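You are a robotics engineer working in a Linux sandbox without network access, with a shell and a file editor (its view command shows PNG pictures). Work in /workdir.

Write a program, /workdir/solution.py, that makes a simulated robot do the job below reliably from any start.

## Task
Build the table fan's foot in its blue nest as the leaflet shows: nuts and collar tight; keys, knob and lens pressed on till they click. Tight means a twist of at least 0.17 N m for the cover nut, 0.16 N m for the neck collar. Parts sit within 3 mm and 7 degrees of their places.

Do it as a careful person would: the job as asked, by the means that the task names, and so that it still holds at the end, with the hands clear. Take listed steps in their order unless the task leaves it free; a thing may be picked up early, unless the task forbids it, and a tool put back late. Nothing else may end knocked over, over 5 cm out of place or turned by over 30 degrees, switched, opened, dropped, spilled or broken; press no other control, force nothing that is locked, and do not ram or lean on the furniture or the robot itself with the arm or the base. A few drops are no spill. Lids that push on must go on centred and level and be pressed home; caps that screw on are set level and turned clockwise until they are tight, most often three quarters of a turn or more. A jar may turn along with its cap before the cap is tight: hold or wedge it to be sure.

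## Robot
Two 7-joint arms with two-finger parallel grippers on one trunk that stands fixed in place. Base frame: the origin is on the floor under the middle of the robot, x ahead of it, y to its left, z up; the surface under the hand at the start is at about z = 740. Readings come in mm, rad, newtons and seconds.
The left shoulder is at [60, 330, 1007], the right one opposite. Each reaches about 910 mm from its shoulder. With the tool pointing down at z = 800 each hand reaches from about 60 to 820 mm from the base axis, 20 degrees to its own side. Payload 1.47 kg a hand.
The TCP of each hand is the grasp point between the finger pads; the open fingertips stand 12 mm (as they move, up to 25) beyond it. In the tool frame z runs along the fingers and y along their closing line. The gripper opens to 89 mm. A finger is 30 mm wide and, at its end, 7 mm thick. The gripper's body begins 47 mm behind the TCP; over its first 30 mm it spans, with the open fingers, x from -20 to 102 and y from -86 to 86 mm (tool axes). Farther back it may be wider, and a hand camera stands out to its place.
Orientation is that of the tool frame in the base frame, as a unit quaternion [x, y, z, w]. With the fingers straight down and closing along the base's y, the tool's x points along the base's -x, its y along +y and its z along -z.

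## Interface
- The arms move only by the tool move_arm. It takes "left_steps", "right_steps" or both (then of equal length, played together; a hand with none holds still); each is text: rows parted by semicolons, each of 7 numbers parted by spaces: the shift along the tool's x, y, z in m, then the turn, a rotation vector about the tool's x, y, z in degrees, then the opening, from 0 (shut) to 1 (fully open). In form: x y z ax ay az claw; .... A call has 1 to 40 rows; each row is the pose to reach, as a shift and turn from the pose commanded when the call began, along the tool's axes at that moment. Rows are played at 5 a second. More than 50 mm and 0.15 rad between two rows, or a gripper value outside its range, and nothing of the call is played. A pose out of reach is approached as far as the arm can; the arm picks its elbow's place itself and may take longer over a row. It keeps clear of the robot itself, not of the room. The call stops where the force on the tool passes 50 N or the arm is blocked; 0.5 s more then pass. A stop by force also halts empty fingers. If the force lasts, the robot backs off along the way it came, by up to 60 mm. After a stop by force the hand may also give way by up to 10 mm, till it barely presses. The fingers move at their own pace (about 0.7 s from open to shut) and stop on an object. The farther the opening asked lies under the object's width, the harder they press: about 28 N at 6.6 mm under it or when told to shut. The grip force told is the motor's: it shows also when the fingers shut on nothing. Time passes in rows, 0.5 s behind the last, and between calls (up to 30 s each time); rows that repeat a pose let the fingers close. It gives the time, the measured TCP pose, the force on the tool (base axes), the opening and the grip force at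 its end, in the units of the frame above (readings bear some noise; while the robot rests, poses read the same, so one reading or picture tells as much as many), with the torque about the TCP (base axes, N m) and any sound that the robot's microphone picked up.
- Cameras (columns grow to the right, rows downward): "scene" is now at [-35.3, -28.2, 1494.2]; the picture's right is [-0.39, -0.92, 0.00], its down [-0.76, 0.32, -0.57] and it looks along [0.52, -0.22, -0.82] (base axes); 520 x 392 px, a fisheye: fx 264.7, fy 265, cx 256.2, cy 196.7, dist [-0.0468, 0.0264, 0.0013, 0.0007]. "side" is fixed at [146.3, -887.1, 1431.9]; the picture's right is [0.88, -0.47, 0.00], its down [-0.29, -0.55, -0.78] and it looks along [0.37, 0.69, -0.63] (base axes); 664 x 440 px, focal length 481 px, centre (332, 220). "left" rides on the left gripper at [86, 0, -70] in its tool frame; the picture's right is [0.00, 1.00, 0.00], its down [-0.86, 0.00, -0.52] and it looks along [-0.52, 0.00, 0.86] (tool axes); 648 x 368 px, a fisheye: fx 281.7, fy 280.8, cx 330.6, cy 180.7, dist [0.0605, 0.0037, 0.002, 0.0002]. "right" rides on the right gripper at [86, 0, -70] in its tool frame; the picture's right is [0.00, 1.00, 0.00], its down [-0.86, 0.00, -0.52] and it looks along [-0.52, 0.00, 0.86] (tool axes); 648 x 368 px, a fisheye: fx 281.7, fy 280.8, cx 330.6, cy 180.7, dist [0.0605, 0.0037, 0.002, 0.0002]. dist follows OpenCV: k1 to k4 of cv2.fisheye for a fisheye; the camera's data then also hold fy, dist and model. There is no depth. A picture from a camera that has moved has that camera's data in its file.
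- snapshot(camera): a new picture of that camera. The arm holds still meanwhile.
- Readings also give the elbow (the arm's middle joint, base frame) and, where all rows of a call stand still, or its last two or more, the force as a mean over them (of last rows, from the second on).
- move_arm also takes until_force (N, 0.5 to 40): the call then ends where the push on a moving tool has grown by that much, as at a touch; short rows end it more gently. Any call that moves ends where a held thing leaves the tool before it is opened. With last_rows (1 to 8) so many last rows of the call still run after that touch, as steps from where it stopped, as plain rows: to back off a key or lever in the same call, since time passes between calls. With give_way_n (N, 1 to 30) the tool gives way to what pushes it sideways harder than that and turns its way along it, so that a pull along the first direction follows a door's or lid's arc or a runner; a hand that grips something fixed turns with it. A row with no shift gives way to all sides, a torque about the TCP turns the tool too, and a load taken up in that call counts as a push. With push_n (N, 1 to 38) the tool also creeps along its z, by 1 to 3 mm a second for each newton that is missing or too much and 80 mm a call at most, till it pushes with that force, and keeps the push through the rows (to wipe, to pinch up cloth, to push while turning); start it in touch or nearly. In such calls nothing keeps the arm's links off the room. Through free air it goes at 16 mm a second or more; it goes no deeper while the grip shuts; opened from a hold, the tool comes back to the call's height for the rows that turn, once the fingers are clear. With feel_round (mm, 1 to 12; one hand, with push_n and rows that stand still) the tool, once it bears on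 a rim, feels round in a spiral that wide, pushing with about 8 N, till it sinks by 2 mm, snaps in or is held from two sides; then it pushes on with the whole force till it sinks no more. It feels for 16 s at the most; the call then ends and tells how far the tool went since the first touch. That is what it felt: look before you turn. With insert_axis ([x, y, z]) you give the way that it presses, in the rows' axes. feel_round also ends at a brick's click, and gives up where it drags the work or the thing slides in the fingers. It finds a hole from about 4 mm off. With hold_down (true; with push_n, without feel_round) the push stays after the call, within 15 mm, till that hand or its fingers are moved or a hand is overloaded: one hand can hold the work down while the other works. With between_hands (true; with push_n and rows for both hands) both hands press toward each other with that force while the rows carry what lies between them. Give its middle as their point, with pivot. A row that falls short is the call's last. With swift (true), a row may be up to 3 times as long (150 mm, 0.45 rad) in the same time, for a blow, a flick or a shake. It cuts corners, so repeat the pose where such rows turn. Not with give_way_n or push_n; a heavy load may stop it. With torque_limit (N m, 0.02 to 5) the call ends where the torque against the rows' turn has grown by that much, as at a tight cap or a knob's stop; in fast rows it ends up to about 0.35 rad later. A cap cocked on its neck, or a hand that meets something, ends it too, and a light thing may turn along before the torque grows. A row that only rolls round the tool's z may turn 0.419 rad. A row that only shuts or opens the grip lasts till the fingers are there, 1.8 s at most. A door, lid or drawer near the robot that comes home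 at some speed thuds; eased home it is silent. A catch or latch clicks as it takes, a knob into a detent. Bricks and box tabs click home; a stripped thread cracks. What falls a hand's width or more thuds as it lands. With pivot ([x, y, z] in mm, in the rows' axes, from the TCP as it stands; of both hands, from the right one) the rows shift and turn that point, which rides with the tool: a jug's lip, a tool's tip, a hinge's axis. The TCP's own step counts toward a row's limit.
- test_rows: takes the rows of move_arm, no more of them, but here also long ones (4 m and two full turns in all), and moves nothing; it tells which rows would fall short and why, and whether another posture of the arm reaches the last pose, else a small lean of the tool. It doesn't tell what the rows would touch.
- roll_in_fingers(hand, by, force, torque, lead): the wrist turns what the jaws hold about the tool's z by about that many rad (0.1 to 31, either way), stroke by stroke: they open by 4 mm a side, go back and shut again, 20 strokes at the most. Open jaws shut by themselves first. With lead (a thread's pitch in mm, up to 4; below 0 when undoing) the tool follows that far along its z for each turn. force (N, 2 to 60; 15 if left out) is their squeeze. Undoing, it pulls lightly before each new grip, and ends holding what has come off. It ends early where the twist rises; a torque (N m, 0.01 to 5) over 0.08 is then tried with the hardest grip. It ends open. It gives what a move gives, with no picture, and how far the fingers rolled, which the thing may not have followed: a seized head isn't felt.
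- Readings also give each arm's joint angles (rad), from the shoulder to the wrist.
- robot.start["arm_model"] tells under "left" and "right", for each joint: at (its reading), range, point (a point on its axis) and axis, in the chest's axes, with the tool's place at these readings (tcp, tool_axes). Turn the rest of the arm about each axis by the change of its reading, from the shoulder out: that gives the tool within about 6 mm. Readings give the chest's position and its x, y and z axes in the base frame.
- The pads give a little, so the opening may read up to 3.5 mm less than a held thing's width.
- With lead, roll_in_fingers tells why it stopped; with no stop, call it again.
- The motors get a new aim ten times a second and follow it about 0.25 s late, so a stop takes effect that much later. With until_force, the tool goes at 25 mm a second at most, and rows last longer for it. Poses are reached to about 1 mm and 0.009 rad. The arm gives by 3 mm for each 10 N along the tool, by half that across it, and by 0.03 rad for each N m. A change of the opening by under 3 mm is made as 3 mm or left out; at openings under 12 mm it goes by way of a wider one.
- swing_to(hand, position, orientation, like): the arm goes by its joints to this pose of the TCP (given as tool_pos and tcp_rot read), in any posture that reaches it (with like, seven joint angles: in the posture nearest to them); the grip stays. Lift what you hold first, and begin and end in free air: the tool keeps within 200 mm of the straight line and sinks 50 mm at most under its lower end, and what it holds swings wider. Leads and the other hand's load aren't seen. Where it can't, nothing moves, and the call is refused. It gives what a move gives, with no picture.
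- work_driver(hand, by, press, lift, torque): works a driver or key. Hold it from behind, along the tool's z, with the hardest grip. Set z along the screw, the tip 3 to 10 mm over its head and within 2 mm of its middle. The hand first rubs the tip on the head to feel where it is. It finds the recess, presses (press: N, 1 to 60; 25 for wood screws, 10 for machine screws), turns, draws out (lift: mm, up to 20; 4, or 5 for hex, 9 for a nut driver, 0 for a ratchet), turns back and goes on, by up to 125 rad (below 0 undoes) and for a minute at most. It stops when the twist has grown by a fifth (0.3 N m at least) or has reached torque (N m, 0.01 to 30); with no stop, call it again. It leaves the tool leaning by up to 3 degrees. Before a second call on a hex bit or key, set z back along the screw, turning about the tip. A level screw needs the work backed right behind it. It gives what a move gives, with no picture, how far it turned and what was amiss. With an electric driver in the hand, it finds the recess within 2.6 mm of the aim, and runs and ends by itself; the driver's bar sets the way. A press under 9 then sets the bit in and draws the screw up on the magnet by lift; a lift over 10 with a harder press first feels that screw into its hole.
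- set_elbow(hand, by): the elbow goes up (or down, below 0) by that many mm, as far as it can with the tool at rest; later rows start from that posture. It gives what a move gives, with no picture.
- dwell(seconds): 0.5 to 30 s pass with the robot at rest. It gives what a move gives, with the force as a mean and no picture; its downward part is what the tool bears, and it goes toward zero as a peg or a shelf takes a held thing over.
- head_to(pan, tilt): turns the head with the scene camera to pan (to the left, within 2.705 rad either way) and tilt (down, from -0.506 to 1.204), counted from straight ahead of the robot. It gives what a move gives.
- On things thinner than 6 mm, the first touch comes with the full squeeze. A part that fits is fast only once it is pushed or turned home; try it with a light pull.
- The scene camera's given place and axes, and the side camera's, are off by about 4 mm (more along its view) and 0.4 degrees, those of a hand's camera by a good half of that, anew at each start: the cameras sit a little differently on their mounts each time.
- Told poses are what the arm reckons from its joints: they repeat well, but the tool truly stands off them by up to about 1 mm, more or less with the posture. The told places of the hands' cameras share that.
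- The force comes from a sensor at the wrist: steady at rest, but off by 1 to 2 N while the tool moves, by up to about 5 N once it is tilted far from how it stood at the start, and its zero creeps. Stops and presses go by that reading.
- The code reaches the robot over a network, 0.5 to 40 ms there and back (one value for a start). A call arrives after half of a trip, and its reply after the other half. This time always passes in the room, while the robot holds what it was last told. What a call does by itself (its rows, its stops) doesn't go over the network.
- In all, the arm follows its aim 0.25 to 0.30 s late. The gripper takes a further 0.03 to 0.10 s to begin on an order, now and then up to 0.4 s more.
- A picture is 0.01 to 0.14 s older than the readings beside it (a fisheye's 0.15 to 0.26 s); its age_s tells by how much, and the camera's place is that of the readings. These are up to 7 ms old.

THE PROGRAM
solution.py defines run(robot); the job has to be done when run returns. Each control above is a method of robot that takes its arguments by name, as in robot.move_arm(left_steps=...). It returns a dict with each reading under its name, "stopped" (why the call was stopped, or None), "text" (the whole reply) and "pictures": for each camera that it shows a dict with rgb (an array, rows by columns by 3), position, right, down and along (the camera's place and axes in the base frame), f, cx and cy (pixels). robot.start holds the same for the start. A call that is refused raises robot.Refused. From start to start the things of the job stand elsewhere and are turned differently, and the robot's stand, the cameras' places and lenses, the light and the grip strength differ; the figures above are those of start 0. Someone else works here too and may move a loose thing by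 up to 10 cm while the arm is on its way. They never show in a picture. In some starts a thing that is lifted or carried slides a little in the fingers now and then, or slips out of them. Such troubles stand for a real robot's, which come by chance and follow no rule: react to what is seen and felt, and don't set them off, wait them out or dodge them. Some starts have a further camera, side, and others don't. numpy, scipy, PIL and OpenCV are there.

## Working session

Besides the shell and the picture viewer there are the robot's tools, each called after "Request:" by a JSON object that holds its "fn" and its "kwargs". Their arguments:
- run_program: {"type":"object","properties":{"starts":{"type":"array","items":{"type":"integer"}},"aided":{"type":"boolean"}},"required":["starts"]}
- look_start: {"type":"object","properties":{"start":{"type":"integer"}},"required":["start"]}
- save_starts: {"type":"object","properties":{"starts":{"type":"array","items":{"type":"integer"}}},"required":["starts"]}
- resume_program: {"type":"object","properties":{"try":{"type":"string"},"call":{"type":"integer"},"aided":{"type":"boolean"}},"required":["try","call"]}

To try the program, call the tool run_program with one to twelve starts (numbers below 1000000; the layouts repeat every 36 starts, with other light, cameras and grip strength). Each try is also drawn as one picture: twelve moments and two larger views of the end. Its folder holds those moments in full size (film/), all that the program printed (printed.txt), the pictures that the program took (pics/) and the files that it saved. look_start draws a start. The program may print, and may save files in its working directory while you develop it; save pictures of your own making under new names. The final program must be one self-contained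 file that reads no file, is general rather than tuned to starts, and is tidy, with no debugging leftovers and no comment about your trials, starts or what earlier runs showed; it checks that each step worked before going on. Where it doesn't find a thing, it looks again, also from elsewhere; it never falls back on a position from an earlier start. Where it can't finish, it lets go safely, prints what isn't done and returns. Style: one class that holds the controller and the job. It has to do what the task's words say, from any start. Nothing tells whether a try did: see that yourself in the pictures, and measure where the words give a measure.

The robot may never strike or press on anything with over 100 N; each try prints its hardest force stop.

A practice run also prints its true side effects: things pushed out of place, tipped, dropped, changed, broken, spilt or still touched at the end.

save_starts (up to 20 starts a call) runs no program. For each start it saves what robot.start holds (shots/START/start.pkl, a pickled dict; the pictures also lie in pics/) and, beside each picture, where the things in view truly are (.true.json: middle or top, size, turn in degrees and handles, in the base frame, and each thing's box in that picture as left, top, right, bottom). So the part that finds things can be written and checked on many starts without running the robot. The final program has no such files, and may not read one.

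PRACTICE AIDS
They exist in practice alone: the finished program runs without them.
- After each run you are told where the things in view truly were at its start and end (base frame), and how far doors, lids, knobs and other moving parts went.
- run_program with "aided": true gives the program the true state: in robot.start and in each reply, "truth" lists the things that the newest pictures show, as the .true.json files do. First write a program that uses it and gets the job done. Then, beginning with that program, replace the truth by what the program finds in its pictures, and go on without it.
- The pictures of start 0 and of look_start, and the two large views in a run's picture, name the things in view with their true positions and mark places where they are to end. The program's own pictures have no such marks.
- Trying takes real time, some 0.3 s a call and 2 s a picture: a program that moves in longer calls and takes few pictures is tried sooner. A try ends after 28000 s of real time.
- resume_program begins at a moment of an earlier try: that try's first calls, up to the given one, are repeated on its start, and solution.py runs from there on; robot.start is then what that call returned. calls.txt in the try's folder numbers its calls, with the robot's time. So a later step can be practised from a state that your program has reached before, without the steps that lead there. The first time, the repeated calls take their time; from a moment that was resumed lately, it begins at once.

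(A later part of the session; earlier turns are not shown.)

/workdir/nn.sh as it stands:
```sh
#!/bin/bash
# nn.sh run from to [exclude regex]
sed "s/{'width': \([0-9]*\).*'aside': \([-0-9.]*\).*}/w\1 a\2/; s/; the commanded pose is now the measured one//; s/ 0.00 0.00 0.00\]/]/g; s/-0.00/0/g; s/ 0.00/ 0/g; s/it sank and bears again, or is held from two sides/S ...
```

Request:
{"fn": "run_program", "kwargs": {"starts": [13,20,22,24,26,27,28,29,30,31,32,33]}}

```text
start 13: the program ran to its end; ended at 1422 s after 865 calls; force stops 0; side effects: none; picture: runs/017_start13/film.png
truly, at the start (base frame, mm): iron weight middle [771.0, 53.0, 750.0], turned -26.0 degrees; iron weight middle [732.0, -108.0, 750.0], turned -33.0 degrees; run capacitor middle [719.0, 283.0, 756.0], turned -156.0 degrees; terminal block middle [469.0, 89.0, 749.0], turned -110.0 degrees; speed switch middle [792.0, 256.0, 764.0], turned 104.0 degrees; clockwork timer middle [482.0, 306.0, 766.0], turned -170.0 degrees; pilot lamp middle [529.0, 95.0, 763.0], turned 169.0 degrees; top cover middle [713.0, -367.0, 770.0], turned -4.0 degrees; trim ring middle [511.0, -352.0, 744.0], turned 161.0 degrees; neck tube middle [528.0, -220.0, 775.0], turned 110.0 degrees; cover nut middle [555.0, 279.0, 746.0], turned -26.0 degrees; cover nut middle [561.0, 159.0, 746.0], turned 48.0 degrees; piano key middle [707.0, -238.0, 747.0], turned 47.0 degrees; piano key middle [439.0, 28.0, 747.0], turned -23.0 degrees; piano key middle [549.0, -431.0, 747.0], turned 154.0 degrees; piano key middle [488.0, 194.0, 747.0], turned 54.0 degrees
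truly, at the end (base frame, mm): iron weight middle [621.0, -118.0, 766.0], turned -76.0 degrees; iron weight middle [621.0, 17.0, 766.0], turned -23.0 degrees; run capacitor middle [623.0, -50.0, 772.0], turned 90.0 degrees; terminal block middle [579.0, 2.0, 765.0], turned -90.0 degrees; speed switch middle [543.0, -16.0, 780.0], turned -90.0 degrees; clockwork timer middle [549.0, -113.0, 782.0], turned 180.0 degrees; pilot lamp middle [581.0, -58.0, 779.0], turned -141.0 degrees; top cover middle [585.0, -51.0, 786.0], turned -90.0 degrees; trim ring middle [511.0, -352.0, 744.0], turned 161.0 degrees; neck tube middle [528.0, -220.0, 775.0], turned 110.0 degrees; cover nut middle [608.0, -124.0, 800.0], turned 107.0 degrees; cover nut middle [621.0, 18.0, 800.0], turned 22.0 degrees; piano key middle [708.0, -237.0, 747.0], turned 47.0 degrees; piano key middle [439.0, 28.0, 747.0], turned -23.0 degrees; piano key middle [549.0, -431.0, 747.0], turned 154.0 degrees; piano key middle [488.0, 194.0, 747.0], turned 54.0 degrees
Trying again: the nut slipped out
Trying again: no nut was found within reach
Trying again: no nut was found within reach
Trying again: no nut was found within reach
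Trying again: no nut was found within reach
Trying again: no nut was found within reach
Trying again: no nut was found within reach
Trying again: no nut was found within reach
Trying again: no nut was found within reach
Trying again: no nut was found within reach
Trying again: no nut was found within reach
the nut could not be fitted
Not done: nut, red key, white key, yellow key, blue key, trim ring, lens, knob, tube, collar
built 9 real 1659 cpu 99

start 20: the program ran to its end; ended at 2056 s after 1172 calls; force stops 0; side effects: none; picture: runs/017_start20/film.png
truly, at the start (base frame, mm): iron weight middle [799.0, 287.0, 750.0], turned 66.0 degrees; iron weight middle [679.0, 214.0, 750.0], turned -43.0 degrees; run capacitor middle [656.0, 99.0, 756.0], turned -3.0 degrees; terminal block middle [715.0, 151.0, 749.0], turned 19.0 degrees; speed switch middle [351.0, 147.0, 764.0], turned 89.0 degrees; clockwork timer middle [489.0, 223.0, 766.0], turned -118.0 degrees; pilot lamp middle [438.0, 309.0, 763.0], turned 49.0 degrees; top cover middle [684.0, -455.0, 770.0], turned -92.0 degrees; trim ring middle [669.0, -140.0, 744.0], turned -165.0 degrees; neck tube middle [496.0, -339.0, 775.0], turned -86.0 degrees; cover nut middle [530.0, 392.0, 746.0], turned 11.0 degrees; cover nut middle [664.0, 52.0, 746.0], turned 102.0 degrees; piano key middle [425.0, -273.0, 747.0], turned -60.0 degrees; piano key middle [384.0, -91.0, 747.0], turned 108.0 degrees; piano key middle [673.0, -59.0, 747.0], turned -71.0 degrees; piano key middle [692.0, 0.0, 747.0], turned 125.0 degrees
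truly, at the end (base frame, mm): iron weight middle [571.0, -119.0, 766.0], turned 26.0 degrees; iron weight middle [571.0, 18.0, 766.0], turned -53.0 degrees; run capacitor middle [573.0, -50.0, 772.0], turned -90.0 degrees; terminal block middle [529.0, 2.0, 765.0], turned -90.0 degrees; speed switch middle [493.0, -16.0, 780.0], turned -90.0 degrees; clockwork timer middle [499.0, -112.0, 782.0], turned 180.0 degrees; pilot lamp middle [531.0, -58.0, 779.0], turned 5.0 degrees; top cover middle [535.0, -50.0, 786.0], turned -90.0 degrees; trim ring middle [499.0, -112.0, 798.0], turned -144.0 degrees; neck tube middle [573.0, -50.0, 829.0], turned -56.0 degrees; cover nut middle [571.0, 18.0, 800.0], turned -37.0 degrees; cover nut middle [571.0, -118.0, 800.0], turned 163.0 degrees; piano key middle [493.0, 17.0, 803.0], turned -91.0 degrees; piano key middle [493.0, -5.0, 803.0], turned 89.0 degrees; piano key middle [493.0, -27.0, 803.0], turned 89.0 degrees; piano key middle [493.0, -49.0, 803.0], turned -91.0 degrees
Trying again: the capacitor has slid in the fingers
Trying again: the lamp has slid in the fingers
Trying again: the red key slipped out
Trying again: the timer is not between the fingers
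Trying again: the red key has slid in the fingers
Trying again: the yellow key did not go in
built 19 real 2900 cpu 35

start 22: the program ran to its end; ended at 1739 s after 940 calls; force stops 0; side effects: none; picture: runs/017_start22/film.png
truly, at the start (base frame, mm): iron weight middle [730.0, 200.0, 750.0], turned -43.0 degrees; iron weight middle [464.0, 261.0, 750.0], turned 72.0 degrees; run capacitor middle [478.0, -26.0, 756.0], turned -127.0 degrees; terminal block middle [591.0, 384.0, 749.0], turned 97.0 degrees; speed switch middle [787.0, 356.0, 764.0], turned 167.0 degrees; clockwork timer middle [553.0, 266.0, 766.0], turned -66.0 degrees; pilot lamp middle [661.0, 176.0, 763.0], turned 63.0 degrees; top cover middle [720.0, -320.0, 770.0], turned -79.0 degrees; trim ring middle [738.0, -50.0, 744.0], turned -41.0 degrees; neck tube middle [682.0, -125.0, 775.0], turned -86.0 degrees; cover nut middle [687.0, 278.0, 746.0], turned -4.0 degrees; cover nut middle [484.0, 180.0, 746.0], turned -119.0 degrees; piano key middle [454.0, 35.0, 747.0], turned 24.0 degrees; piano key middle [744.0, 99.0, 747.0], turned 148.0 degrees; piano key middle [579.0, -258.0, 747.0], turned 55.0 degrees; piano key middle [521.0, 346.0, 747.0], turned -159.0 degrees
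truly, at the end (base frame, mm): iron weight middle [621.0, -68.0, 766.0], turned -4.0 degrees; run capacitor middle [623.0, 0.0, 772.0], turned -90.0 degrees; terminal block middle [579.0, 52.0, 765.0], turned 90.0 degrees; speed switch middle [543.0, 35.0, 780.0], turned -90.0 degrees; clockwork timer middle [548.0, -61.0, 782.0], turned -90.0 degrees; pilot lamp middle [581.0, -8.0, 779.0], turned 42.0 degrees; top cover middle [586.0, 0.0, 786.0], turned -90.0 degrees; trim ring middle [549.0, -62.0, 798.0], turned -42.0 degrees; neck tube middle [623.0, 0.0, 829.0], turned -55.0 degrees; cover nut middle [621.0, -68.0, 800.0], turned -61.0 degrees; cover nut middle [621.0, 68.0, 800.0], turned -142.0 degrees; piano key middle [543.0, 68.0, 803.0], turned -90.0 degrees; piano key middle [543.0, 46.0, 803.0], turned -89.0 degrees; piano key middle [543.0, 24.0, 803.0], turned 90.0 degrees; piano key middle [543.0, 2.0, 803.0], turned 91.0 degrees; timer knob middle [549.0, -61.0, 808.0], turned -130.0 degrees
built 19 real 2509 cpu 35

start 24: the program ran to its end; ended at 1407 s after 695 calls; force stops 0; side effects: none; picture: runs/017_start24/film.png
truly, at the start (base frame, mm): iron weight middle [669.0, 262.0, 750.0], turned 138.0 degrees; iron weight middle [670.0, 120.0, 750.0], turned -176.0 degrees; run capacitor middle [562.0, 513.0, 756.0], turned -168.0 degrees; terminal block middle [608.0, 325.0, 749.0], turned 80.0 degrees; speed switch middle [431.0, 369.0, 764.0], turned 81.0 degrees; clockwork timer middle [527.0, 279.0, 766.0], turned -176.0 degrees; pilot lamp middle [714.0, 418.0, 763.0], turned 172.0 degrees; top cover middle [631.0, -211.0, 770.0], turned -86.0 degrees; trim ring middle [394.0, -325.0, 744.0], turned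 -131.0 degrees; neck tube middle [515.0, -228.0, 775.0], turned -65.0 degrees; cover nut middle [461.0, 265.0, 746.0], turned 85.0 degrees; cover nut middle [412.0, 54.0, 746.0], turned -132.0 degrees; piano key middle [655.0, -16.0, 747.0], turned 58.0 degrees; piano key middle [380.0, 127.0, 747.0], turned 117.0 degrees; piano key middle [669.0, 39.0, 747.0], turned -165.0 degrees; piano key middle [506.0, 418.0, 747.0], turned -126.0 degrees
truly, at the end (base frame, mm): iron weight middle [570.0, -18.0, 766.0], turned 117.0 degrees; iron weight middle [572.0, 117.0, 766.0], turned -177.0 degrees; run capacitor middle [573.0, 50.0, 772.0], turned 90.0 degrees; terminal block middle [529.0, 102.0, 765.0], turned 89.0 degrees; speed switch middle [493.0, 84.0, 780.0], turned -90.0 degrees; clockwork timer middle [499.0, -12.0, 782.0], turned 180.0 degrees; pilot lamp middle [531.0, 42.0, 779.0], turned 131.0 degrees; top cover middle [535.0, 49.0, 786.0], turned -90.0 degrees; trim ring middle [498.0, -12.0, 798.0], turned -91.0 degrees; neck tube middle [573.0, 50.0, 829.0], turned -36.0 degrees; cover nut middle [571.0, -18.0, 800.0], turned 49.0 degrees; cover nut middle [571.0, 118.0, 800.0], turned -131.0 degrees; piano key middle [493.0, 117.0, 803.0], turned 91.0 degrees; piano key middle [493.0, 95.0, 803.0], turned 90.0 degrees; piano key middle [493.0, 73.0, 803.0], turned -90.0 degrees; piano key middle [493.0, 51.0, 803.0], turned 90.0 degrees
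built 19 real 2053 cpu 30

start 26: the program ran to its end; ended at 1829 s after 979 calls; force stops 0; side effects: none; picture: runs/017_start26/film.png
truly, at the start (base frame, mm): iron weight middle [738.0, 29.0, 750.0], turned 80.0 degrees; iron weight middle [671.0, 184.0, 750.0], turned 55.0 degrees; run capacitor middle [487.0, 312.0, 756.0], turned 102.0 degrees; terminal block middle [638.0, 117.0, 749.0], turned -32.0 degrees; speed switch middle [534.0, 228.0, 764.0], turned -159.0 degrees; clockwork timer middle [503.0, 136.0, 766.0], turned 174.0 degrees; pilot lamp middle [761.0, 353.0, 763.0], turned 23.0 degrees; top cover middle [637.0, -393.0, 770.0], turned 1.0 degrees; trim ring middle [407.0, -479.0, 744.0], turned 60.0 degrees; neck tube middle [498.0, -391.0, 775.0], turned -170.0 degrees; cover nut middle [701.0, 88.0, 746.0], turned 79.0 degrees; cover nut middle [760.0, 253.0, 746.0], turned 51.0 degrees; piano key middle [386.0, -253.0, 747.0], turned -63.0 degrees; piano key middle [360.0, -107.0, 747.0], turned 6.0 degrees; piano key middle [665.0, -19.0, 747.0], turned 86.0 degrees; piano key middle [677.0, -86.0, 747.0], turned -61.0 degrees
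truly, at the end (base frame, mm): iron weight middle [571.0, -118.0, 766.0], turned 70.0 degrees; iron weight middle [570.0, 18.0, 766.0], turned 45.0 degrees; run capacitor middle [573.0, -50.0, 772.0], turned 90.0 degrees; terminal block middle [529.0, 1.0, 765.0], turned -89.0 degrees; speed switch middle [493.0, -17.0, 780.0], turned -90.0 degrees; clockwork timer middle [499.0, -113.0, 782.0], turned 90.0 degrees; pilot lamp middle [531.0, -58.0, 779.0], turned -18.0 degrees; top cover middle [535.0, -51.0, 786.0], turned -90.0 degrees; trim ring middle [500.0, -113.0, 798.0], turned 100.0 degrees; neck tube middle [573.0, -51.0, 829.0], turned -129.0 degrees; cover nut middle [571.0, 18.0, 800.0], turned 36.0 degrees; cover nut middle [571.0, -118.0, 800.0], turned 4.0 degrees; piano key middle [493.0, 16.0, 803.0], turned -89.0 degrees; piano key middle [493.0, -6.0, 803.0], turned -89.0 degrees; piano key middle [493.0, -28.0, 803.0], turned -89.0 degrees; piano key middle [493.0, -50.0, 803.0], turned 90.0 degrees
Trying again: the switch has slid in the fingers
Trying again: the red key is not between the fingers
built 19 real 2649 cpu 34

start 27: the program ran to its end; ended at 4892 s after 3634 calls; force stops 0; side effects: none; picture: runs/017_start27/film.png
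truly, at the start (base frame, mm): iron weight middle [555.0, 228.0, 750.0], turned 148.0 degrees; iron weight middle [726.0, 344.0, 750.0], turned 88.0 degrees; run capacitor middle [347.0, 68.0, 756.0], turned 126.0 degrees; terminal block middle [630.0, -37.0, 749.0], turned 144.0 degrees; speed switch middle [444.0, 253.0, 764.0], turned 66.0 degrees; clockwork timer middle [465.0, 449.0, 766.0], turned -44.0 degrees; pilot lamp middle [373.0, 284.0, 763.0], turned 114.0 degrees; top cover middle [595.0, -255.0, 770.0], turned -80.0 degrees; trim ring middle [498.0, -458.0, 744.0], turned 23.0 degrees; neck tube middle [338.0, -190.0, 775.0], turned -143.0 degrees; cover nut middle [361.0, 220.0, 746.0], turned -29.0 degrees; cover nut middle [597.0, 363.0, 746.0], turned -113.0 degrees; piano key middle [646.0, -99.0, 747.0], turned -132.0 degrees; piano key middle [654.0, 168.0, 747.0], turned 18.0 degrees; piano key middle [387.0, -257.0, 747.0], turned -68.0 degrees; piano key middle [355.0, -78.0, 747.0], turned 32.0 degrees
truly, at the end (base frame, mm): iron weight middle [521.0, -68.0, 766.0], turned 119.0 degrees; iron weight middle [521.0, 67.0, 766.0], turned 67.0 degrees; run capacitor middle [523.0, 0.0, 772.0], turned 89.0 degrees; terminal block middle [479.0, 52.0, 765.0], turned -90.0 degrees; speed switch middle [443.0, 34.0, 780.0], turned -90.0 degrees; clockwork timer middle [448.0, -62.0, 782.0], turned 180.0 degrees; pilot lamp middle [481.0, -8.0, 779.0], turned 88.0 degrees; top cover middle [485.0, 0.0, 786.0], turned -91.0 degrees; trim ring middle [449.0, -62.0, 798.0], turned 72.0 degrees; neck tube middle [523.0, -1.0, 829.0], turned -126.0 degrees; cover nut middle [521.0, 68.0, 800.0], turned -63.0 degrees; cover nut middle [521.0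, -68.0, 800.0], turned -168.0 degrees; piano key middle [443.0, 67.0, 803.0], turned 90.0 degrees; piano key middle [443.0, 45.0, 803.0], turned 90.0 degrees; piano key middle [443.0, 23.0, 803.0], turned -90.0 degrees; piano key middle [443.0, 1.0, 803.0], turned 90.0 degrees
Trying again: the white key did not go in
Trying again: the white key did not go in
Trying again: the white key did not go in
Trying again: the white key did not go in
Trying again: the white key did not go in
Trying again: the white key did not go in
Trying again: the white key did not go in
Trying again: the white key did not go in
Trying again: the white key did not go in
Trying again: the white key did not go in
Trying again: the white key did not go in
Trying again: the knob is not where it was
Trying again: the knob is not where it was
Trying again: the knob is not where it was
built 19 real 7642 cpu 53

start 28: the program ran to its end; ended at 1207 s after 893 calls; force stops 0; side effects: fb key red is still touched; picture: runs/017_start28/film.png
truly, at the start (base frame, mm): iron weight middle [742.0, -131.0, 750.0], turned 176.0 degrees; iron weight middle [676.0, 117.0, 750.0], turned 114.0 degrees; run capacitor middle [563.0, 133.0, 756.0], turned 134.0 degrees; terminal block middle [432.0, 189.0, 749.0], turned -59.0 degrees; speed switch middle [773.0, 154.0, 764.0], turned 70.0 degrees; clockwork timer middle [693.0, 367.0, 766.0], turned 35.0 degrees; pilot lamp middle [711.0, 203.0, 763.0], turned -145.0 degrees; top cover middle [725.0, -358.0, 770.0], turned -92.0 degrees; trim ring middle [467.0, -434.0, 744.0], turned 40.0 degrees; neck tube middle [484.0, -302.0, 775.0], turned 179.0 degrees; cover nut middle [609.0, 394.0, 746.0], turned -103.0 degrees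; cover nut middle [452.0, 262.0, 746.0], turned 94.0 degrees; piano key middle [574.0, -213.0, 747.0], turned 105.0 degrees; piano key middle [515.0, -219.0, 747.0], turned 125.0 degrees; piano key middle [575.0, -402.0, 747.0], turned -170.0 degrees; piano key middle [498.0, 135.0, 747.0], turned -29.0 degrees
truly, at the end (base frame, mm): iron weight middle [621.0, -117.0, 766.0], turned 170.0 degrees; iron weight middle [621.0, 18.0, 766.0], turned 74.0 degrees; run capacitor middle [623.0, -50.0, 772.0], turned 91.0 degrees; terminal block middle [579.0, 2.0, 765.0], turned -90.0 degrees; speed switch middle [543.0, -16.0, 780.0], turned -90.0 degrees; clockwork timer middle [693.0, 367.0, 766.0], turned 35.0 degrees; pilot lamp middle [581.0, -58.0, 779.0], turned -175.0 degrees; top cover middle [725.0, -358.0, 770.0], turned -92.0 degrees; trim ring middle [467.0, -434.0, 744.0], turned 40.0 degrees; neck tube middle [484.0, -302.0, 775.0], turned 179.0 degrees; cover nut middle [609.0, 394.0, 746.0], turned -103.0 degrees; cover nut middle [452.0, 262.0, 746.0], turned 94.0 degrees; piano key middle [381.0, -529.0, 999.0], turned -171.0 degrees; piano key middle [515.0, -219.0, 747.0], turned 125.0 degrees; piano key middle [575.0, -402.0, 747.0], turned -170.0 degrees; piano key middle [498.0, 135.0, 747.0], turned -29.0 degrees
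Trying again: the weight slipped out
Trying again: the red key slipped out
Trying again: the red key is not between the fingers
Trying again: the key did not go onto the stem
Trying again: the red key is not between the fingers
Trying again: the red key is not between the fingers
Trying again: the red key has slid in the fingers
Trying again: the red key is not between the fingers
Trying again: the red key is not between the fingers
Trying again: the red key is not between the fingers
Trying again: the red key is not between the fingers
Trying again: the key did not go onto the stem
the red key could not be fitted
Not done: timer, cover, nut, nut, red key, white key, yellow key, blue key, trim ring, lens, knob, tube, collar
built 6 real 1359 cpu 26

start 29: the program ran to its end; ended at 1312 s after 770 calls; force stops 0; side effects: none; picture: runs/017_start29/film.png
truly, at the start (base frame, mm): iron weight middle [692.0, 319.0, 750.0], turned -13.0 degrees; iron weight middle [675.0, 113.0, 750.0], turned 75.0 degrees; run capacitor middle [496.0, 502.0, 756.0], turned -162.0 degrees; terminal block middle [398.0, 446.0, 749.0], turned -15.0 degrees; speed switch middle [378.0, 358.0, 764.0], turned -94.0 degrees; clockwork timer middle [425.0, 261.0, 766.0], turned 84.0 degrees; pilot lamp middle [531.0, 350.0, 763.0], turned 107.0 degrees; top cover middle [685.0, -270.0, 770.0], turned -114.0 degrees; trim ring middle [721.0, -48.0, 744.0], turned 175.0 degrees; neck tube middle [482.0, -159.0, 775.0], turned 26.0 degrees; cover nut middle [638.0, 481.0, 746.0], turned 55.0 degrees; cover nut middle [665.0, 171.0, 746.0], turned 86.0 degrees; piano key middle [483.0, 398.0, 747.0], turned -143.0 degrees; piano key middle [710.0, 214.0, 747.0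], turned -89.0 degrees; piano key middle [420.0, -75.0, 747.0], turned 48.0 degrees; piano key middle [483.0, 313.0, 747.0], turned -33.0 degrees
truly, at the end (base frame, mm): iron weight middle [570.0, 168.0, 766.0], turned -32.0 degrees; iron weight middle [570.0, 32.0, 766.0], turned 34.0 degrees; run capacitor middle [573.0, 100.0, 772.0], turned 90.0 degrees; terminal block middle [528.0, 152.0, 765.0], turned -90.0 degrees; speed switch middle [492.0, 134.0, 780.0], turned -90.0 degrees; clockwork timer middle [499.0, 38.0, 782.0], turned 90.0 degrees; pilot lamp middle [530.0, 92.0, 779.0], turned 76.0 degrees; top cover middle [534.0, 100.0, 786.0], turned -90.0 degrees; trim ring middle [721.0, -48.0, 744.0], turned 175.0 degrees; neck tube middle [482.0, -159.0, 775.0], turned 26.0 degrees; cover nut middle [571.0, 168.0, 800.0], turned 6.0 degrees; cover nut middle [591.0, 35.0, 800.0], turned 138.0 degrees; piano key middle [484.0, 398.0, 747.0], turned -146.0 degrees; piano key middle [710.0, 214.0, 747.0], turned -89.0 degrees; piano key middle [420.0, -75.0, 747.0], turned 48.0 degrees; piano key middle [483.0, 313.0, 747.0], turned -33.0 degrees
Trying again: the nut slipped out
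Trying again: no nut was found within reach
Trying again: no nut was found within reach
Trying again: no nut was found within reach
Trying again: no nut was found within reach
Trying again: no nut was found within reach
Trying again: no nut was found within reach
Trying again: no nut was found within reach
Trying again: no nut was found within reach
Trying again: no nut was found within reach
Trying again: no nut was found within reach
Trying again: no nut was found within reach
the nut could not be fitted
Not done: nut, red key, white key, yellow key, blue key, trim ring, lens, knob, tube, collar
built 9 real 1601 cpu 106

start 30: the program ran to its end; ended at 3561 s after 2375 calls; force stops 0; side effects: none; picture: runs/017_start30/film.png
truly, at the start (base frame, mm): iron weight middle [567.0, 274.0, 750.0], turned 82.0 degrees; iron weight middle [628.0, 401.0, 750.0], turned 63.0 degrees; run capacitor middle [878.0, 204.0, 756.0], turned 83.0 degrees; terminal block middle [709.0, -13.0, 749.0], turned 102.0 degrees; speed switch middle [792.0, 215.0, 764.0], turned -100.0 degrees; clockwork timer middle [730.0, 158.0, 766.0], turned 111.0 degrees; pilot lamp middle [747.0, 270.0, 763.0], turned 172.0 degrees; top cover middle [673.0, -377.0, 770.0], turned -170.0 degrees; trim ring middle [478.0, -308.0, 744.0], turned 169.0 degrees; neck tube middle [554.0, -245.0, 775.0], turned -136.0 degrees; cover nut middle [451.0, 267.0, 746.0], turned 130.0 degrees; cover nut middle [575.0, 148.0, 746.0], turned 77.0 degrees; piano key middle [434.0, -97.0, 747.0], turned 79.0 degrees; piano key middle [784.0, -53.0, 747.0], turned -27.0 degrees; piano key middle [704.0, -154.0, 747.0], turned -157.0 degrees; piano key middle [460.0, 73.0, 747.0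], turned -156.0 degrees
truly, at the end (base frame, mm): iron weight middle [621.0, -118.0, 766.0], turned 52.0 degrees; run capacitor middle [623.0, -50.0, 772.0], turned 90.0 degrees; terminal block middle [579.0, 2.0, 765.0], turned 90.0 degrees; speed switch middle [543.0, -16.0, 780.0], turned -90.0 degrees; clockwork timer middle [549.0, -112.0, 782.0], turned 90.0 degrees; pilot lamp middle [581.0, -58.0, 779.0], turned 125.0 degrees; top cover middle [585.0, -49.0, 786.0], turned -90.0 degrees; trim ring middle [549.0, -111.0, 798.0], turned -91.0 degrees; neck tube middle [623.0, -49.0, 829.0], turned -116.0 degrees; cover nut middle [621.0, -118.0, 800.0], turned 95.0 degrees; cover nut middle [621.0, 18.0, 800.0], turned -88.0 degrees; piano key middle [543.0, 17.0, 803.0], turned 91.0 degrees; piano key middle [543.0, -5.0, 803.0], turned -90.0 degrees; piano key middle [543.0, -27.0, 803.0], turned -90.0 degrees; piano key middle [543.0, -49.0, 803.0], turned -90.0 degrees; timer knob middle [549.0, -112.0, 808.0], turned 150.0 degrees
Trying again: the white key has slid in the fingers
Trying again: the yellow key did not go in
Trying again: the yellow key did not go in
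Trying again: the yellow key did not go in
Trying again: the yellow key did not go in
Trying again: the yellow key did not go in
built 19 real 6195 cpu 42

start 31: the program ran to its end; ended at 4682 s after 3521 calls; force stops 0; side effects: fb key yellow is still touched; picture: runs/017_start31/film.png
truly, at the start (base frame, mm): iron weight middle [527.0, 270.0, 750.0], turned 36.0 degrees; iron weight middle [880.0, 292.0, 750.0], turned -147.0 degrees; run capacitor middle [719.0, 382.0, 756.0], turned -86.0 degrees; terminal block middle [746.0, 52.0, 749.0], turned -74.0 degrees; speed switch middle [689.0, 269.0, 764.0], turned -123.0 degrees; clockwork timer middle [489.0, 348.0, 766.0], turned 15.0 degrees; pilot lamp middle [724.0, 437.0, 763.0], turned -74.0 degrees; top cover middle [684.0, -212.0, 770.0], turned -21.0 degrees; trim ring middle [718.0, -63.0, 744.0], turned 127.0 degrees; neck tube middle [530.0, -121.0, 775.0], turned 169.0 degrees; cover nut middle [459.0, -26.0, 746.0], turned 163.0 degrees; cover nut middle [788.0, 212.0, 746.0], turned -178.0 degrees; piano key middle [427.0, 53.0, 747.0], turned 20.0 degrees; piano key middle [523.0, -176.0, 747.0], turned -109.0 degrees; piano key middle [466.0, -83.0, 747.0], turned 152.0 degrees; piano key middle [567.0, 347.0, 747.0], turned 61.0 degrees
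truly, at the end (base frame, mm): iron weight middle [621.0, 118.0, 766.0], turned 25.0 degrees; iron weight middle [622.0, -18.0, 766.0], turned -168.0 degrees; run capacitor middle [623.0, 50.0, 772.0], turned -90.0 degrees; terminal block middle [580.0, 102.0, 765.0], turned -90.0 degrees; speed switch middle [544.0, 84.0, 780.0], turned -90.0 degrees; clockwork timer middle [550.0, -12.0, 782.0], turned 0.0 degrees; pilot lamp middle [582.0, 42.0, 779.0], turned -114.0 degrees; top cover middle [586.0, 50.0, 786.0], turned -90.0 degrees; trim ring middle [718.0, -63.0, 744.0], turned 127.0 degrees; neck tube middle [530.0, -121.0, 775.0], turned 169.0 degrees; cover nut middle [621.0, 118.0, 800.0], turned -94.0 degrees; cover nut middle [621.0, -18.0, 800.0], turned 158.0 degrees; piano key middle [544.0, 117.0, 803.0], turned -90.0 degrees; piano key middle [544.0, 95.0, 803.0], turned -89.0 degrees; piano key middle [374.0, -524.0, 998.0], turned -32.0 degrees; piano key middle [567.0, 347.0, 747.0], turned 61.0 degrees
Trying again: the yellow key did not go in
Trying again: the yellow key did not go in
Trying again: the yellow key did not go in
Trying again: the yellow key did not go in
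Trying again: the yellow key did not go in
Trying again: the yellow key did not go in
Trying again: the yellow key did not go in
Trying again: the yellow key did not go in
Trying again: the yellow key did not go in
Trying again: the yellow key did not go in
Trying again: the yellow key did not go in
Trying again: the yellow key did not go in
the yellow key could not be fitted
Not done: yellow key, blue key, trim ring, lens, knob, tube, collar
built 12 real 7337 cpu 42

start 32: the program ran to its end; ended at 1536 s after 751 calls; force stops 0; side effects: none; picture: runs/017_start32/film.png
truly, at the start (base frame, mm): iron weight middle [562.0, 212.0, 750.0], turned -159.0 degrees; iron weight middle [695.0, 163.0, 750.0], turned -158.0 degrees; run capacitor middle [629.0, 313.0, 756.0], turned -172.0 degrees; terminal block middle [740.0, 252.0, 749.0], turned 107.0 degrees; speed switch middle [398.0, 138.0, 764.0], turned -92.0 degrees; clockwork timer middle [406.0, 384.0, 766.0], turned 131.0 degrees; pilot lamp middle [441.0, 264.0, 763.0], turned -53.0 degrees; top cover middle [647.0, -403.0, 770.0], turned 61.0 degrees; trim ring middle [405.0, -383.0, 744.0], turned -82.0 degrees; neck tube middle [399.0, -277.0, 775.0], turned 79.0 degrees; cover nut middle [529.0, 301.0, 746.0], turned 47.0 degrees; cover nut middle [706.0, -15.0, 746.0], turned 20.0 degrees; piano key middle [710.0, 53.0, 747.0], turned 113.0 degrees; piano key middle [447.0, 198.0, 747.0], turned 62.0 degrees; piano key middle [408.0, -74.0, 747.0], turned -15.0 degrees; piano key middle [372.0, 229.0, 747.0], turned -155.0 degrees
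truly, at the end (base frame, mm): iron weight middle [571.0, 68.0, 766.0], turned -168.0 degrees; iron weight middle [571.0, -68.0, 766.0], turned 162.0 degrees; run capacitor middle [573.0, 0.0, 772.0], turned 90.0 degrees; terminal block middle [529.0, 52.0, 765.0], turned -90.0 degrees; speed switch middle [493.0, 33.0, 780.0], turned -90.0 degrees; clockwork timer middle [498.0, -63.0, 782.0], turned 90.0 degrees; pilot lamp middle [531.0, -8.0, 779.0], turned -83.0 degrees; top cover middle [536.0, -1.0, 786.0], turned -90.0 degrees; trim ring middle [499.0, -63.0, 798.0], turned -32.0 degrees; neck tube middle [573.0, -1.0, 829.0], turned 99.0 degrees; cover nut middle [571.0, 68.0, 800.0], turned 2.0 degrees; cover nut middle [571.0, -68.0, 800.0], turned 3.0 degrees; piano key middle [493.0, 66.0, 803.0], turned -90.0 degrees; piano key middle [493.0, 44.0, 803.0], turned 90.0 degrees; piano key middle [493.0, 22.0, 803.0], turned 89.0 degrees; piano key middle [493.0, 0.0, 803.0], turned -91.0 degrees
built 19 real 2196 cpu 32

start 33: the program ran to its end; ended at 1729 s after 907 calls; force stops 0; side effects: none; picture: runs/017_start33/film.png
truly, at the start (base frame, mm): iron weight middle [856.0, 176.0, 750.0], turned 24.0 degrees; iron weight middle [814.0, 281.0, 750.0], turned -48.0 degrees; run capacitor middle [555.0, 319.0, 756.0], turned -95.0 degrees; terminal block middle [727.0, 97.0, 749.0], turned 143.0 degrees; speed switch middle [533.0, 147.0, 764.0], turned 153.0 degrees; clockwork timer middle [701.0, 201.0, 766.0], turned -75.0 degrees; pilot lamp middle [504.0, 216.0, 763.0], turned 51.0 degrees; top cover middle [680.0, -390.0, 770.0], turned -99.0 degrees; trim ring middle [451.0, -367.0, 744.0], turned -122.0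 degrees; neck tube middle [539.0, -374.0, 775.0], turned 58.0 degrees; cover nut middle [642.0, 407.0, 746.0], turned -21.0 degrees; cover nut middle [483.0, 284.0, 746.0], turned 147.0 degrees; piano key middle [496.0, -308.0, 747.0], turned -109.0 degrees; piano key middle [452.0, 152.0, 747.0], turned 72.0 degrees; piano key middle [827.0, -134.0, 747.0], turned 54.0 degrees; piano key middle [765.0, -85.0, 747.0], turned 5.0 degrees
truly, at the end (base frame, mm): iron weight middle [671.0, -117.0, 766.0], turned 5.0 degrees; iron weight middle [671.0, 18.0, 766.0], turned -68.0 degrees; run capacitor middle [673.0, -50.0, 772.0], turned -89.0 degrees; terminal block middle [629.0, 2.0, 765.0], turned 91.0 degrees; speed switch middle [593.0, -16.0, 780.0], turned -90.0 degrees; clockwork timer middle [598.0, -112.0, 782.0], turned -90.0 degrees; pilot lamp middle [631.0, -58.0, 779.0], turned 31.0 degrees; top cover middle [635.0, -50.0, 786.0], turned -90.0 degrees; trim ring middle [599.0, -112.0, 798.0], turned -92.0 degrees; neck tube middle [673.0, -50.0, 829.0], turned 88.0 degrees; cover nut middle [671.0, 18.0, 800.0], turned -76.0 degrees; cover nut middle [671.0, -118.0, 800.0], turned 100.0 degrees; piano key middle [593.0, 17.0, 803.0], turned -90.0 degrees; piano key middle [593.0, -5.0, 803.0], turned 91.0 degrees; piano key middle [593.0, -27.0, 803.0], turned 90.0 degrees; piano key middle [593.0, -49.0, 803.0], turned 90.0 degrees
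built 19 real 2480 cpu 37
```

```bash
cd /workdir; grep -n "yellow key" runs/017_start31/notes.txt | head -3; ./nn.sh 017_start31 1150 1420 | head -120
```

```text
184:1325.1 #688 yellow key right {'width': 24, 'tips': 3, 'heading': 0, 'at': (0, 0), 'aside': -4.5, 'fits': True} 0 True [466.2 -83.3 739.3 0.00 0.00 152.2] 8.75
230:1588.7 #912 TROUBLE the yellow key did not go in
232:1603.9 #921 yellow key right {'width': 24, 'tips': 3, 'heading': 0, 'at': (0, 0), 'aside': -4.5, 'fits': True} 0 True [466.5 -83.8 739.6 0.00 0.00 152.3] 8.74
1155.2 #557   rolled 824.50 fingers rolled: 0.017 / strokes: 2 / stopped: the twist at the wrist rose to the torque asked for
1160.2 #561 red key left w24 a0 0 True [426.3 53.3 739.3 0 0 18.61] 10.69
1162.8 #563   seen [1.96 0.80 0 0 0 -0.37] 0.95 0.84
1169.9 #567   astride [0.22 0.57 0 0 0 1.19] 0.59 [-0.07 0.29 -0.31 0 0 0.39] 0.68
1174.3 #571   gripped 24.00 [-1.90 0 0 0 0 0.01] 0.53 [-1.85 -0.11 0.36 0.26 0.19 0.01]
1182.8 #577   slide 0.25 24.00
1182.8 #577   nest [-0.03 0.40 -0.26 0.07 0.03 -0.21] 0.86 279
1182.8 #577   stems [-0.41 0.36 0 0 0 -0.29] 0.76
1189.1 #582   lowered [0.28 -0.20 -7.87 -0.16 0 0.58] [0 -0.30 -0.50]
1195.8 #587   pushed [0.08 0.10 -7.97 -0.08 -0.08 0.58] [-0.40 0.01 -2.40]
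1203.0 #593   tried [0.00 0] [-0.12 -0.40 -8.07 -0.16 0 0.10] [0.10 -0.50 -0.60]
1209.1 #598   tried [-0.80 0] [-0.82 -0.30 -7.87 -0.08 -0.08 0.10] [0.10 -0.40 -0.60]
1216.3 #604   tried [0.80 0] [1.48 -0.21 -7.77 -0.08 -0.24 0.26] [-0.01 -0.60 -0.80]
1223.6 #610   tried [0.00 -0.80] [0.58 -0.61 -7.97 -0.08 -0.24 0.26] [-0.01 -0.40 -0.70]
1230.9 #616   tried [0.00 0.80] [-0.62 0.70 -7.77 -0.16 0.16 0.26] [0 -0.50 -0.70]
1238.1 #622   tried [-0.80 -0.80] [-1.43 -1.20 -7.87 -0.08 -0.24 0.26] [0.19 -0.70 -0.60]
1245.3 #628   tried [-0.80 0.80] [-0.42 0.70 -7.87 -0.08 -0.24 0.18] [0.09 -0.90 -0.70]
1252.5 #634   tried [0.80 -0.80] [1.77 -1.01 -7.77 -0.08 -0.24 -0.39] [-0.10 -0.60 -0.50]
1259.8 #640   tried [0.80 0.80] [0.78 0.79 -7.97 -0.08 0.24 -0.06] [0.10 -0.40 -0.70]
1267.4 #646   tried [-1.60 0] [-1.52 -0.60 -4.47 0 -0.16 -0.06] [0 -0.40 -0.50]
1269.2 #647   lowered [-1.42 -0.50 -1.27 0 -0.16 -0.06] [-0.30 0.20 -0.60]
1270.8 #648   press 8.00 823.20 [-1.61 1.88 -6.70] False
1272.3 #649     >> heard: snap
1272.3 #649   press 13.33 822.30 [-1.69 2.47 -12.71] True
1281.9 #657 white key left w24 a-4.5 0 True [523.3 -175.7 739.3 0 0 71.7] 10.43
1284.5 #659   seen [0.43 0.54 0 0 0 -1.08] 0.95 0.90
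1291.5 #663   astride [0.17 0.06 0 0 0 0.22] 0.92 [-0.05 0.03 -0.21 0 0 0.03] 0.93
1295.9 #667   gripped 24.00 [-0.10 0 0 0 0 -0.75] 0.65 [-0.02 -0.13 0.13 0.12 -0.23 -0.75]
1304.7 #673   slide 0.25 24.00
1304.7 #673   nest [-0.07 0.31 -0.09 0.06 0.01 -0.17] 0.87 273
1304.7 #673   stems [-0.52 -0.12 0 0 0 -0.14] 0.75
1312.4 #678   lowered [0.44 -0.21 -1.19 0.24 0.08 -0.09] [0.00 -0.11 -0.80]
1314.0 #679   press 8.00 823.40 [-0.19 1.25 -6.60] False
1315.6 #680     >> heard: snap
1315.6 #680   press 13.33 822.60 [-1.21 2.13 -12.71] True
1325.1 #688 yellow key right w24 a-4.5 0 True [466.2 -83.3 739.3 0 0 152.2] 8.75
1335.8 #692   seen [1.73 0.05 0.30 0 0 -0.60] 0.66 0.52
1342.8 #696   astride [-0.81 -0.27 0 0 0 -0.02] 0.79 [0.15 -0.16 0.93 0 0 0.24] 0.70
1349.3 #702   gripped 24.00 [-0.64 -0.01 0 0 0 0.57] 0.65 [-0.81 0.15 0.09 -0.25 0.06 0.57]
1356.7 #708   slide -0.25 24.00
1356.7 #708   nest [0.50 0.15 0.19 0.03 -0.01 -0.13] 0.82 270
1356.7 #708   stems [-1.18 -0.23 0 0 0 0.14] 0.64
1362.8 #713   lowered [-0.54 -0.16 -10.67 -0.40 0.41 0.38] [0.31 0.30 -0.40]
1370.7 #719   pushed [-0.34 -0.06 -9.47 -0.49 0.16 0.38] [-0.19 0.02 -2.30]
1377.6 #725   tried [0.00 0] [-0.24 0.54 -11.07 0 0 -0.19] [0.20 -0.30 -1.00]
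1384.5 #731   tried [-0.80 0] [-1.14 -0.06 -10.77 0 0 -0.19] [0.20 -0.20 -1.00]
1390.3 #736   tried [0.80 0] [1.16 0.33 -10.87 0 0 -0.19] [-0.20 -0.10 -0.60]
1394.7 #740   tried [0.00 -0.80] [-0.14 -0.16 -10.57 0 0 -0.19] [-0.50 -0.40 -0.70]
1398.1 #743   tried [0.00 0.80] [-0.03 1.04 -11.17 0 0 -0.19] [0.00 0 -0.70]
1404.8 #749   tried [-0.80 -0.80] [-0.24 -0.96 -11.47 0 0 0.38] [-0.30 -0.40 -1.50]
1411.5 #755   tried [-0.80 0.80] [-0.13 1.14 -11.37 0 0 -0.11] [-0.10 0 -0.60]
1415.0 #758   tried [0.80 -0.80] [0.76 -0.67 -11.37 0 0 0.29] [0.30 -0.20 -1.00]
1418.3 #761   tried [0.80 0.80] [0.56 0.73 -10.97 0 0 -0.19] [0 -0.10 -0.40]
```

```bash
cd /workdir && ./nn.sh 017_start31 1420 2200 | grep -v "tried" | head -60; ./nn.sh 017_start31 1420 1590 | head -30
```

```text
1588.7 #912 TROUBLE the yellow key did not go in
1600.0 #918   set down [466.5 -83.8 740.6 -0.31 0 152.3]
1603.9 #921 yellow key right w24 a-4.5 0 True [466.5 -83.8 739.6 0 0 152.3] 8.74
1605.6 #923   seen [-1.61 -0.23 0 0 0 -0.33] 0.93 0.88
1612.6 #927   astride [0.03 -0.46 0 0 0 -0.88] 0.76 [0.02 -0.36 0.09 0 0 -0.44] 0.78
1619.1 #933   gripped 24.00 [-0.28 0 0 0 0 -0.37] 0.53 [0.24 -0.07 0.74 -0.11 -0.03 -0.37]
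1626.6 #939   slide 0.25 24.00
1626.6 #939   nest [0.47 0.24 0.01 0.05 -0.01 -0.10] 0.82 267
1626.6 #939   stems [-1.43 -0.11 0 0 0 0.16] 0.76
1629.2 #941   lowered [0.44 0.44 -11.41 0 0 0.21] [0.50 -0.70 -0.80]
1635.8 #946   pushed [0.34 0.54 -11.21 0 0 0.21] [-0.09 -1.00 -1.70]
1861.5 #1140 TROUBLE the yellow key did not go in
1872.9 #1146   set down [466.8 -83.8 739.9 0.16 -0.31 152.2]
1876.8 #1149 yellow key right w24 a-4.5 0 True [466.8 -83.8 739.6 0 0 152.2] 8.75
1878.5 #1151   seen [-0.17 0.16 0 0 0 0.41] 0.87 0.83
1885.9 #1155   astride [0.33 -0.11 0 0 0 -0.65] 0.78 [-0.01 -0.09 -0.04 0 0 -0.16] 0.80
1892.6 #1161   gripped 24.00 [0.18 0 0 0 0 -0.06] 0.65 [0.54 0.01 -0.07 -0.14 0.08 -0.06]
1899.9 #1167   slide 0.25 24.00
1899.9 #1167   nest [0.50 0.36 -0.16 0.05 0.01 -0.08] 0.83 271
1899.9 #1167   stems [-1.73 0.20 0 0 0 0.10] 0.75
1904.9 #1171   lowered [0 0.42 -10.67 0.08 0.24 0.10] [0.00 0.30 -0.90]
1912.7 #1177   pushed [-0.60 -0.28 -9.67 0.08 0.24 0.10] [0.50 0.70 -1.10]
2136.6 #1377 TROUBLE the yellow key did not go in
2148.3 #1383   set down [466.8 -84.0 739.5 -0.31 -0.47 152.2]
2152.4 #1386 yellow key right w24 a-4.5 0 True [466.8 -84.0 739.6 0 0 152.2] 8.75
2154.1 #1388   seen [-0.01 0.47 0 0 0 -0.55] 0.91 0.88
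2161.1 #1392   astride [0.15 -0.36 0 0 0 -0.06] 0.74 [0.01 -0.29 0.03 0 0 0.17] 0.78
2163.1 #1394   gripped 24.00 [0.02 0 0 0 0 -0.24] 0.53 [0.04 0.43 -0.02 0.03 -0.11 -0.24]
2170.4 #1400   slide 0.25 24.00
2170.4 #1400   nest [0.32 0.50 0.13 0.03 0.01 -0.09] 0.83 268
2170.4 #1400   stems [-1.69 0.15 0 0 0 0.04] 0.67
2176.4 #1405   lowered [0.16 -0.38 -10.51 0 0.16 0.05] [0.10 0.30 -0.50]
2184.2 #1411   pushed [-0.74 -1.69 -10.01 0 0.32 0.05] [0.11 0 -2.30]
1425.2 #767   tried [-1.60 0] [-1.33 1.14 -11.07 0 0 -0.19] [-0.40 0.10 -0.90]
1431.0 #772   tried [1.60 0] [1.76 0.23 -10.57 0.16 0 -0.11] [-0.20 -0.20 -1.20]
1437.9 #778   tried [-1.60 -0.80] [-1.14 -0.36 -11.17 0 0 -0.11] [-0.10 -0.10 -1.10]
1441.1 #781   tried [-1.60 0.80] [-1.34 0.74 -11.07 0 0 -0.11] [-0.30 -0.20 -0.90]
1447.9 #787   tried [1.60 -0.80] [0.86 -0.77 -11.27 0 0 0.38] [-0.10 0.20 -0.90]
1451.1 #790   tried [1.60 0.80] [1.77 1.13 -11.27 0 0 -0.19] [-0.20 -0.30 -0.70]
1457.8 #796   tried [0.00 -1.60] [0.36 -1.16 -11.27 0 0 -0.11] [0.10 -0.60 -1.40]
1460.9 #799   tried [0.00 1.60] [0.47 1.53 -11.27 0 0 -0.11] [-0.10 -0.50 -0.80]
1465.3 #803   tried [-0.80 -1.60] [-0.54 -1.26 -11.37 0 0 -0.11] [0.30 -0.50 -1.30]
1472.0 #809   tried [-0.80 1.60] [-1.63 2.24 -11.37 0 0 0.38] [0.10 0 -1.00]
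1478.7 #815   tried [0.80 -1.60] [0.55 -1.67 -11.37 0 0 0.38] [-0.41 -0.60 -1.10]
1485.5 #821   tried [0.80 1.60] [0.57 1.43 -11.27 0 0 -0.19] [-0.30 0 -0.90]
1492.5 #827   tried [-2.40 0] [-2.44 -0.15 -11.37 0 0 -0.19] [-0.30 -0.30 -0.80]
1499.4 #833   tried [2.40 0] [2.96 -0.28 -11.17 0 0 -0.11] [-0.60 -0.40 -1.20]
1506.4 #839   tried [-2.40 -0.80] [-2.14 -1.15 -11.17 0 0 -0.19] [-0.20 -0.40 -1.00]
1513.1 #845   tried [-2.40 0.80] [-1.93 1.15 -11.27 0 0 -0.11] [0.00 0.10 -1.10]
1519.9 #851   tried [2.40 -0.80] [3.16 0.02 -10.57 0 0 -0.11] [-0.40 0 -1.00]
1526.8 #857   tried [2.40 0.80] [2.16 0.73 -11.37 0 0 -0.19] [-0.10 0.60 -1.20]
1531.3 #861   tried [-1.60 -1.60] [-1.14 -1.06 -11.47 0 0 -0.19] [0.10 0.10 -0.90]
1538.0 #867   tried [-1.60 1.60] [-1.83 1.75 -11.27 0 0 -0.11] [-0.30 -0.20 -0.50]
1544.8 #873   tried [1.60 -1.60] [1.35 -2.07 -11.37 0 0 -0.11] [-1.00 0.10 -0.80]
1551.4 #879   tried [1.60 1.60] [1.67 2.03 -11.57 0 0 -0.19] [0 -0.30 -0.50]
1558.2 #885   tried [0.00 -2.40] [0.75 -1.97 -11.27 0 0 -0.11] [0.10 0.30 -1.20]
1565.0 #891   tried [0.00 2.40] [-0.13 2.84 -11.47 0 0 -0.19] [-0.20 -0.10 -0.60]
1571.8 #897   tried [-0.80 -2.40] [-0.75 -2.36 -11.47 0 0 0.38] [0.30 -0.10 -1.10]
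1578.7 #903   tried [-0.80 2.40] [-1.02 3.34 -11.37 0.16 0 0.38] [-0.50 -0.20 -0.60]
1583.1 #907   tried [0.80 -2.40] [0.65 -2.27 -11.37 0 0 -0.11] [-0.50 -0.30 -1.10]
1588.7 #912   tried [0.80 2.40] [0.87 2.23 -11.37 0.16 0 -0.19] [-0.20 0 -0.70]
1588.7 #912 TROUBLE the yellow key did not go in
```

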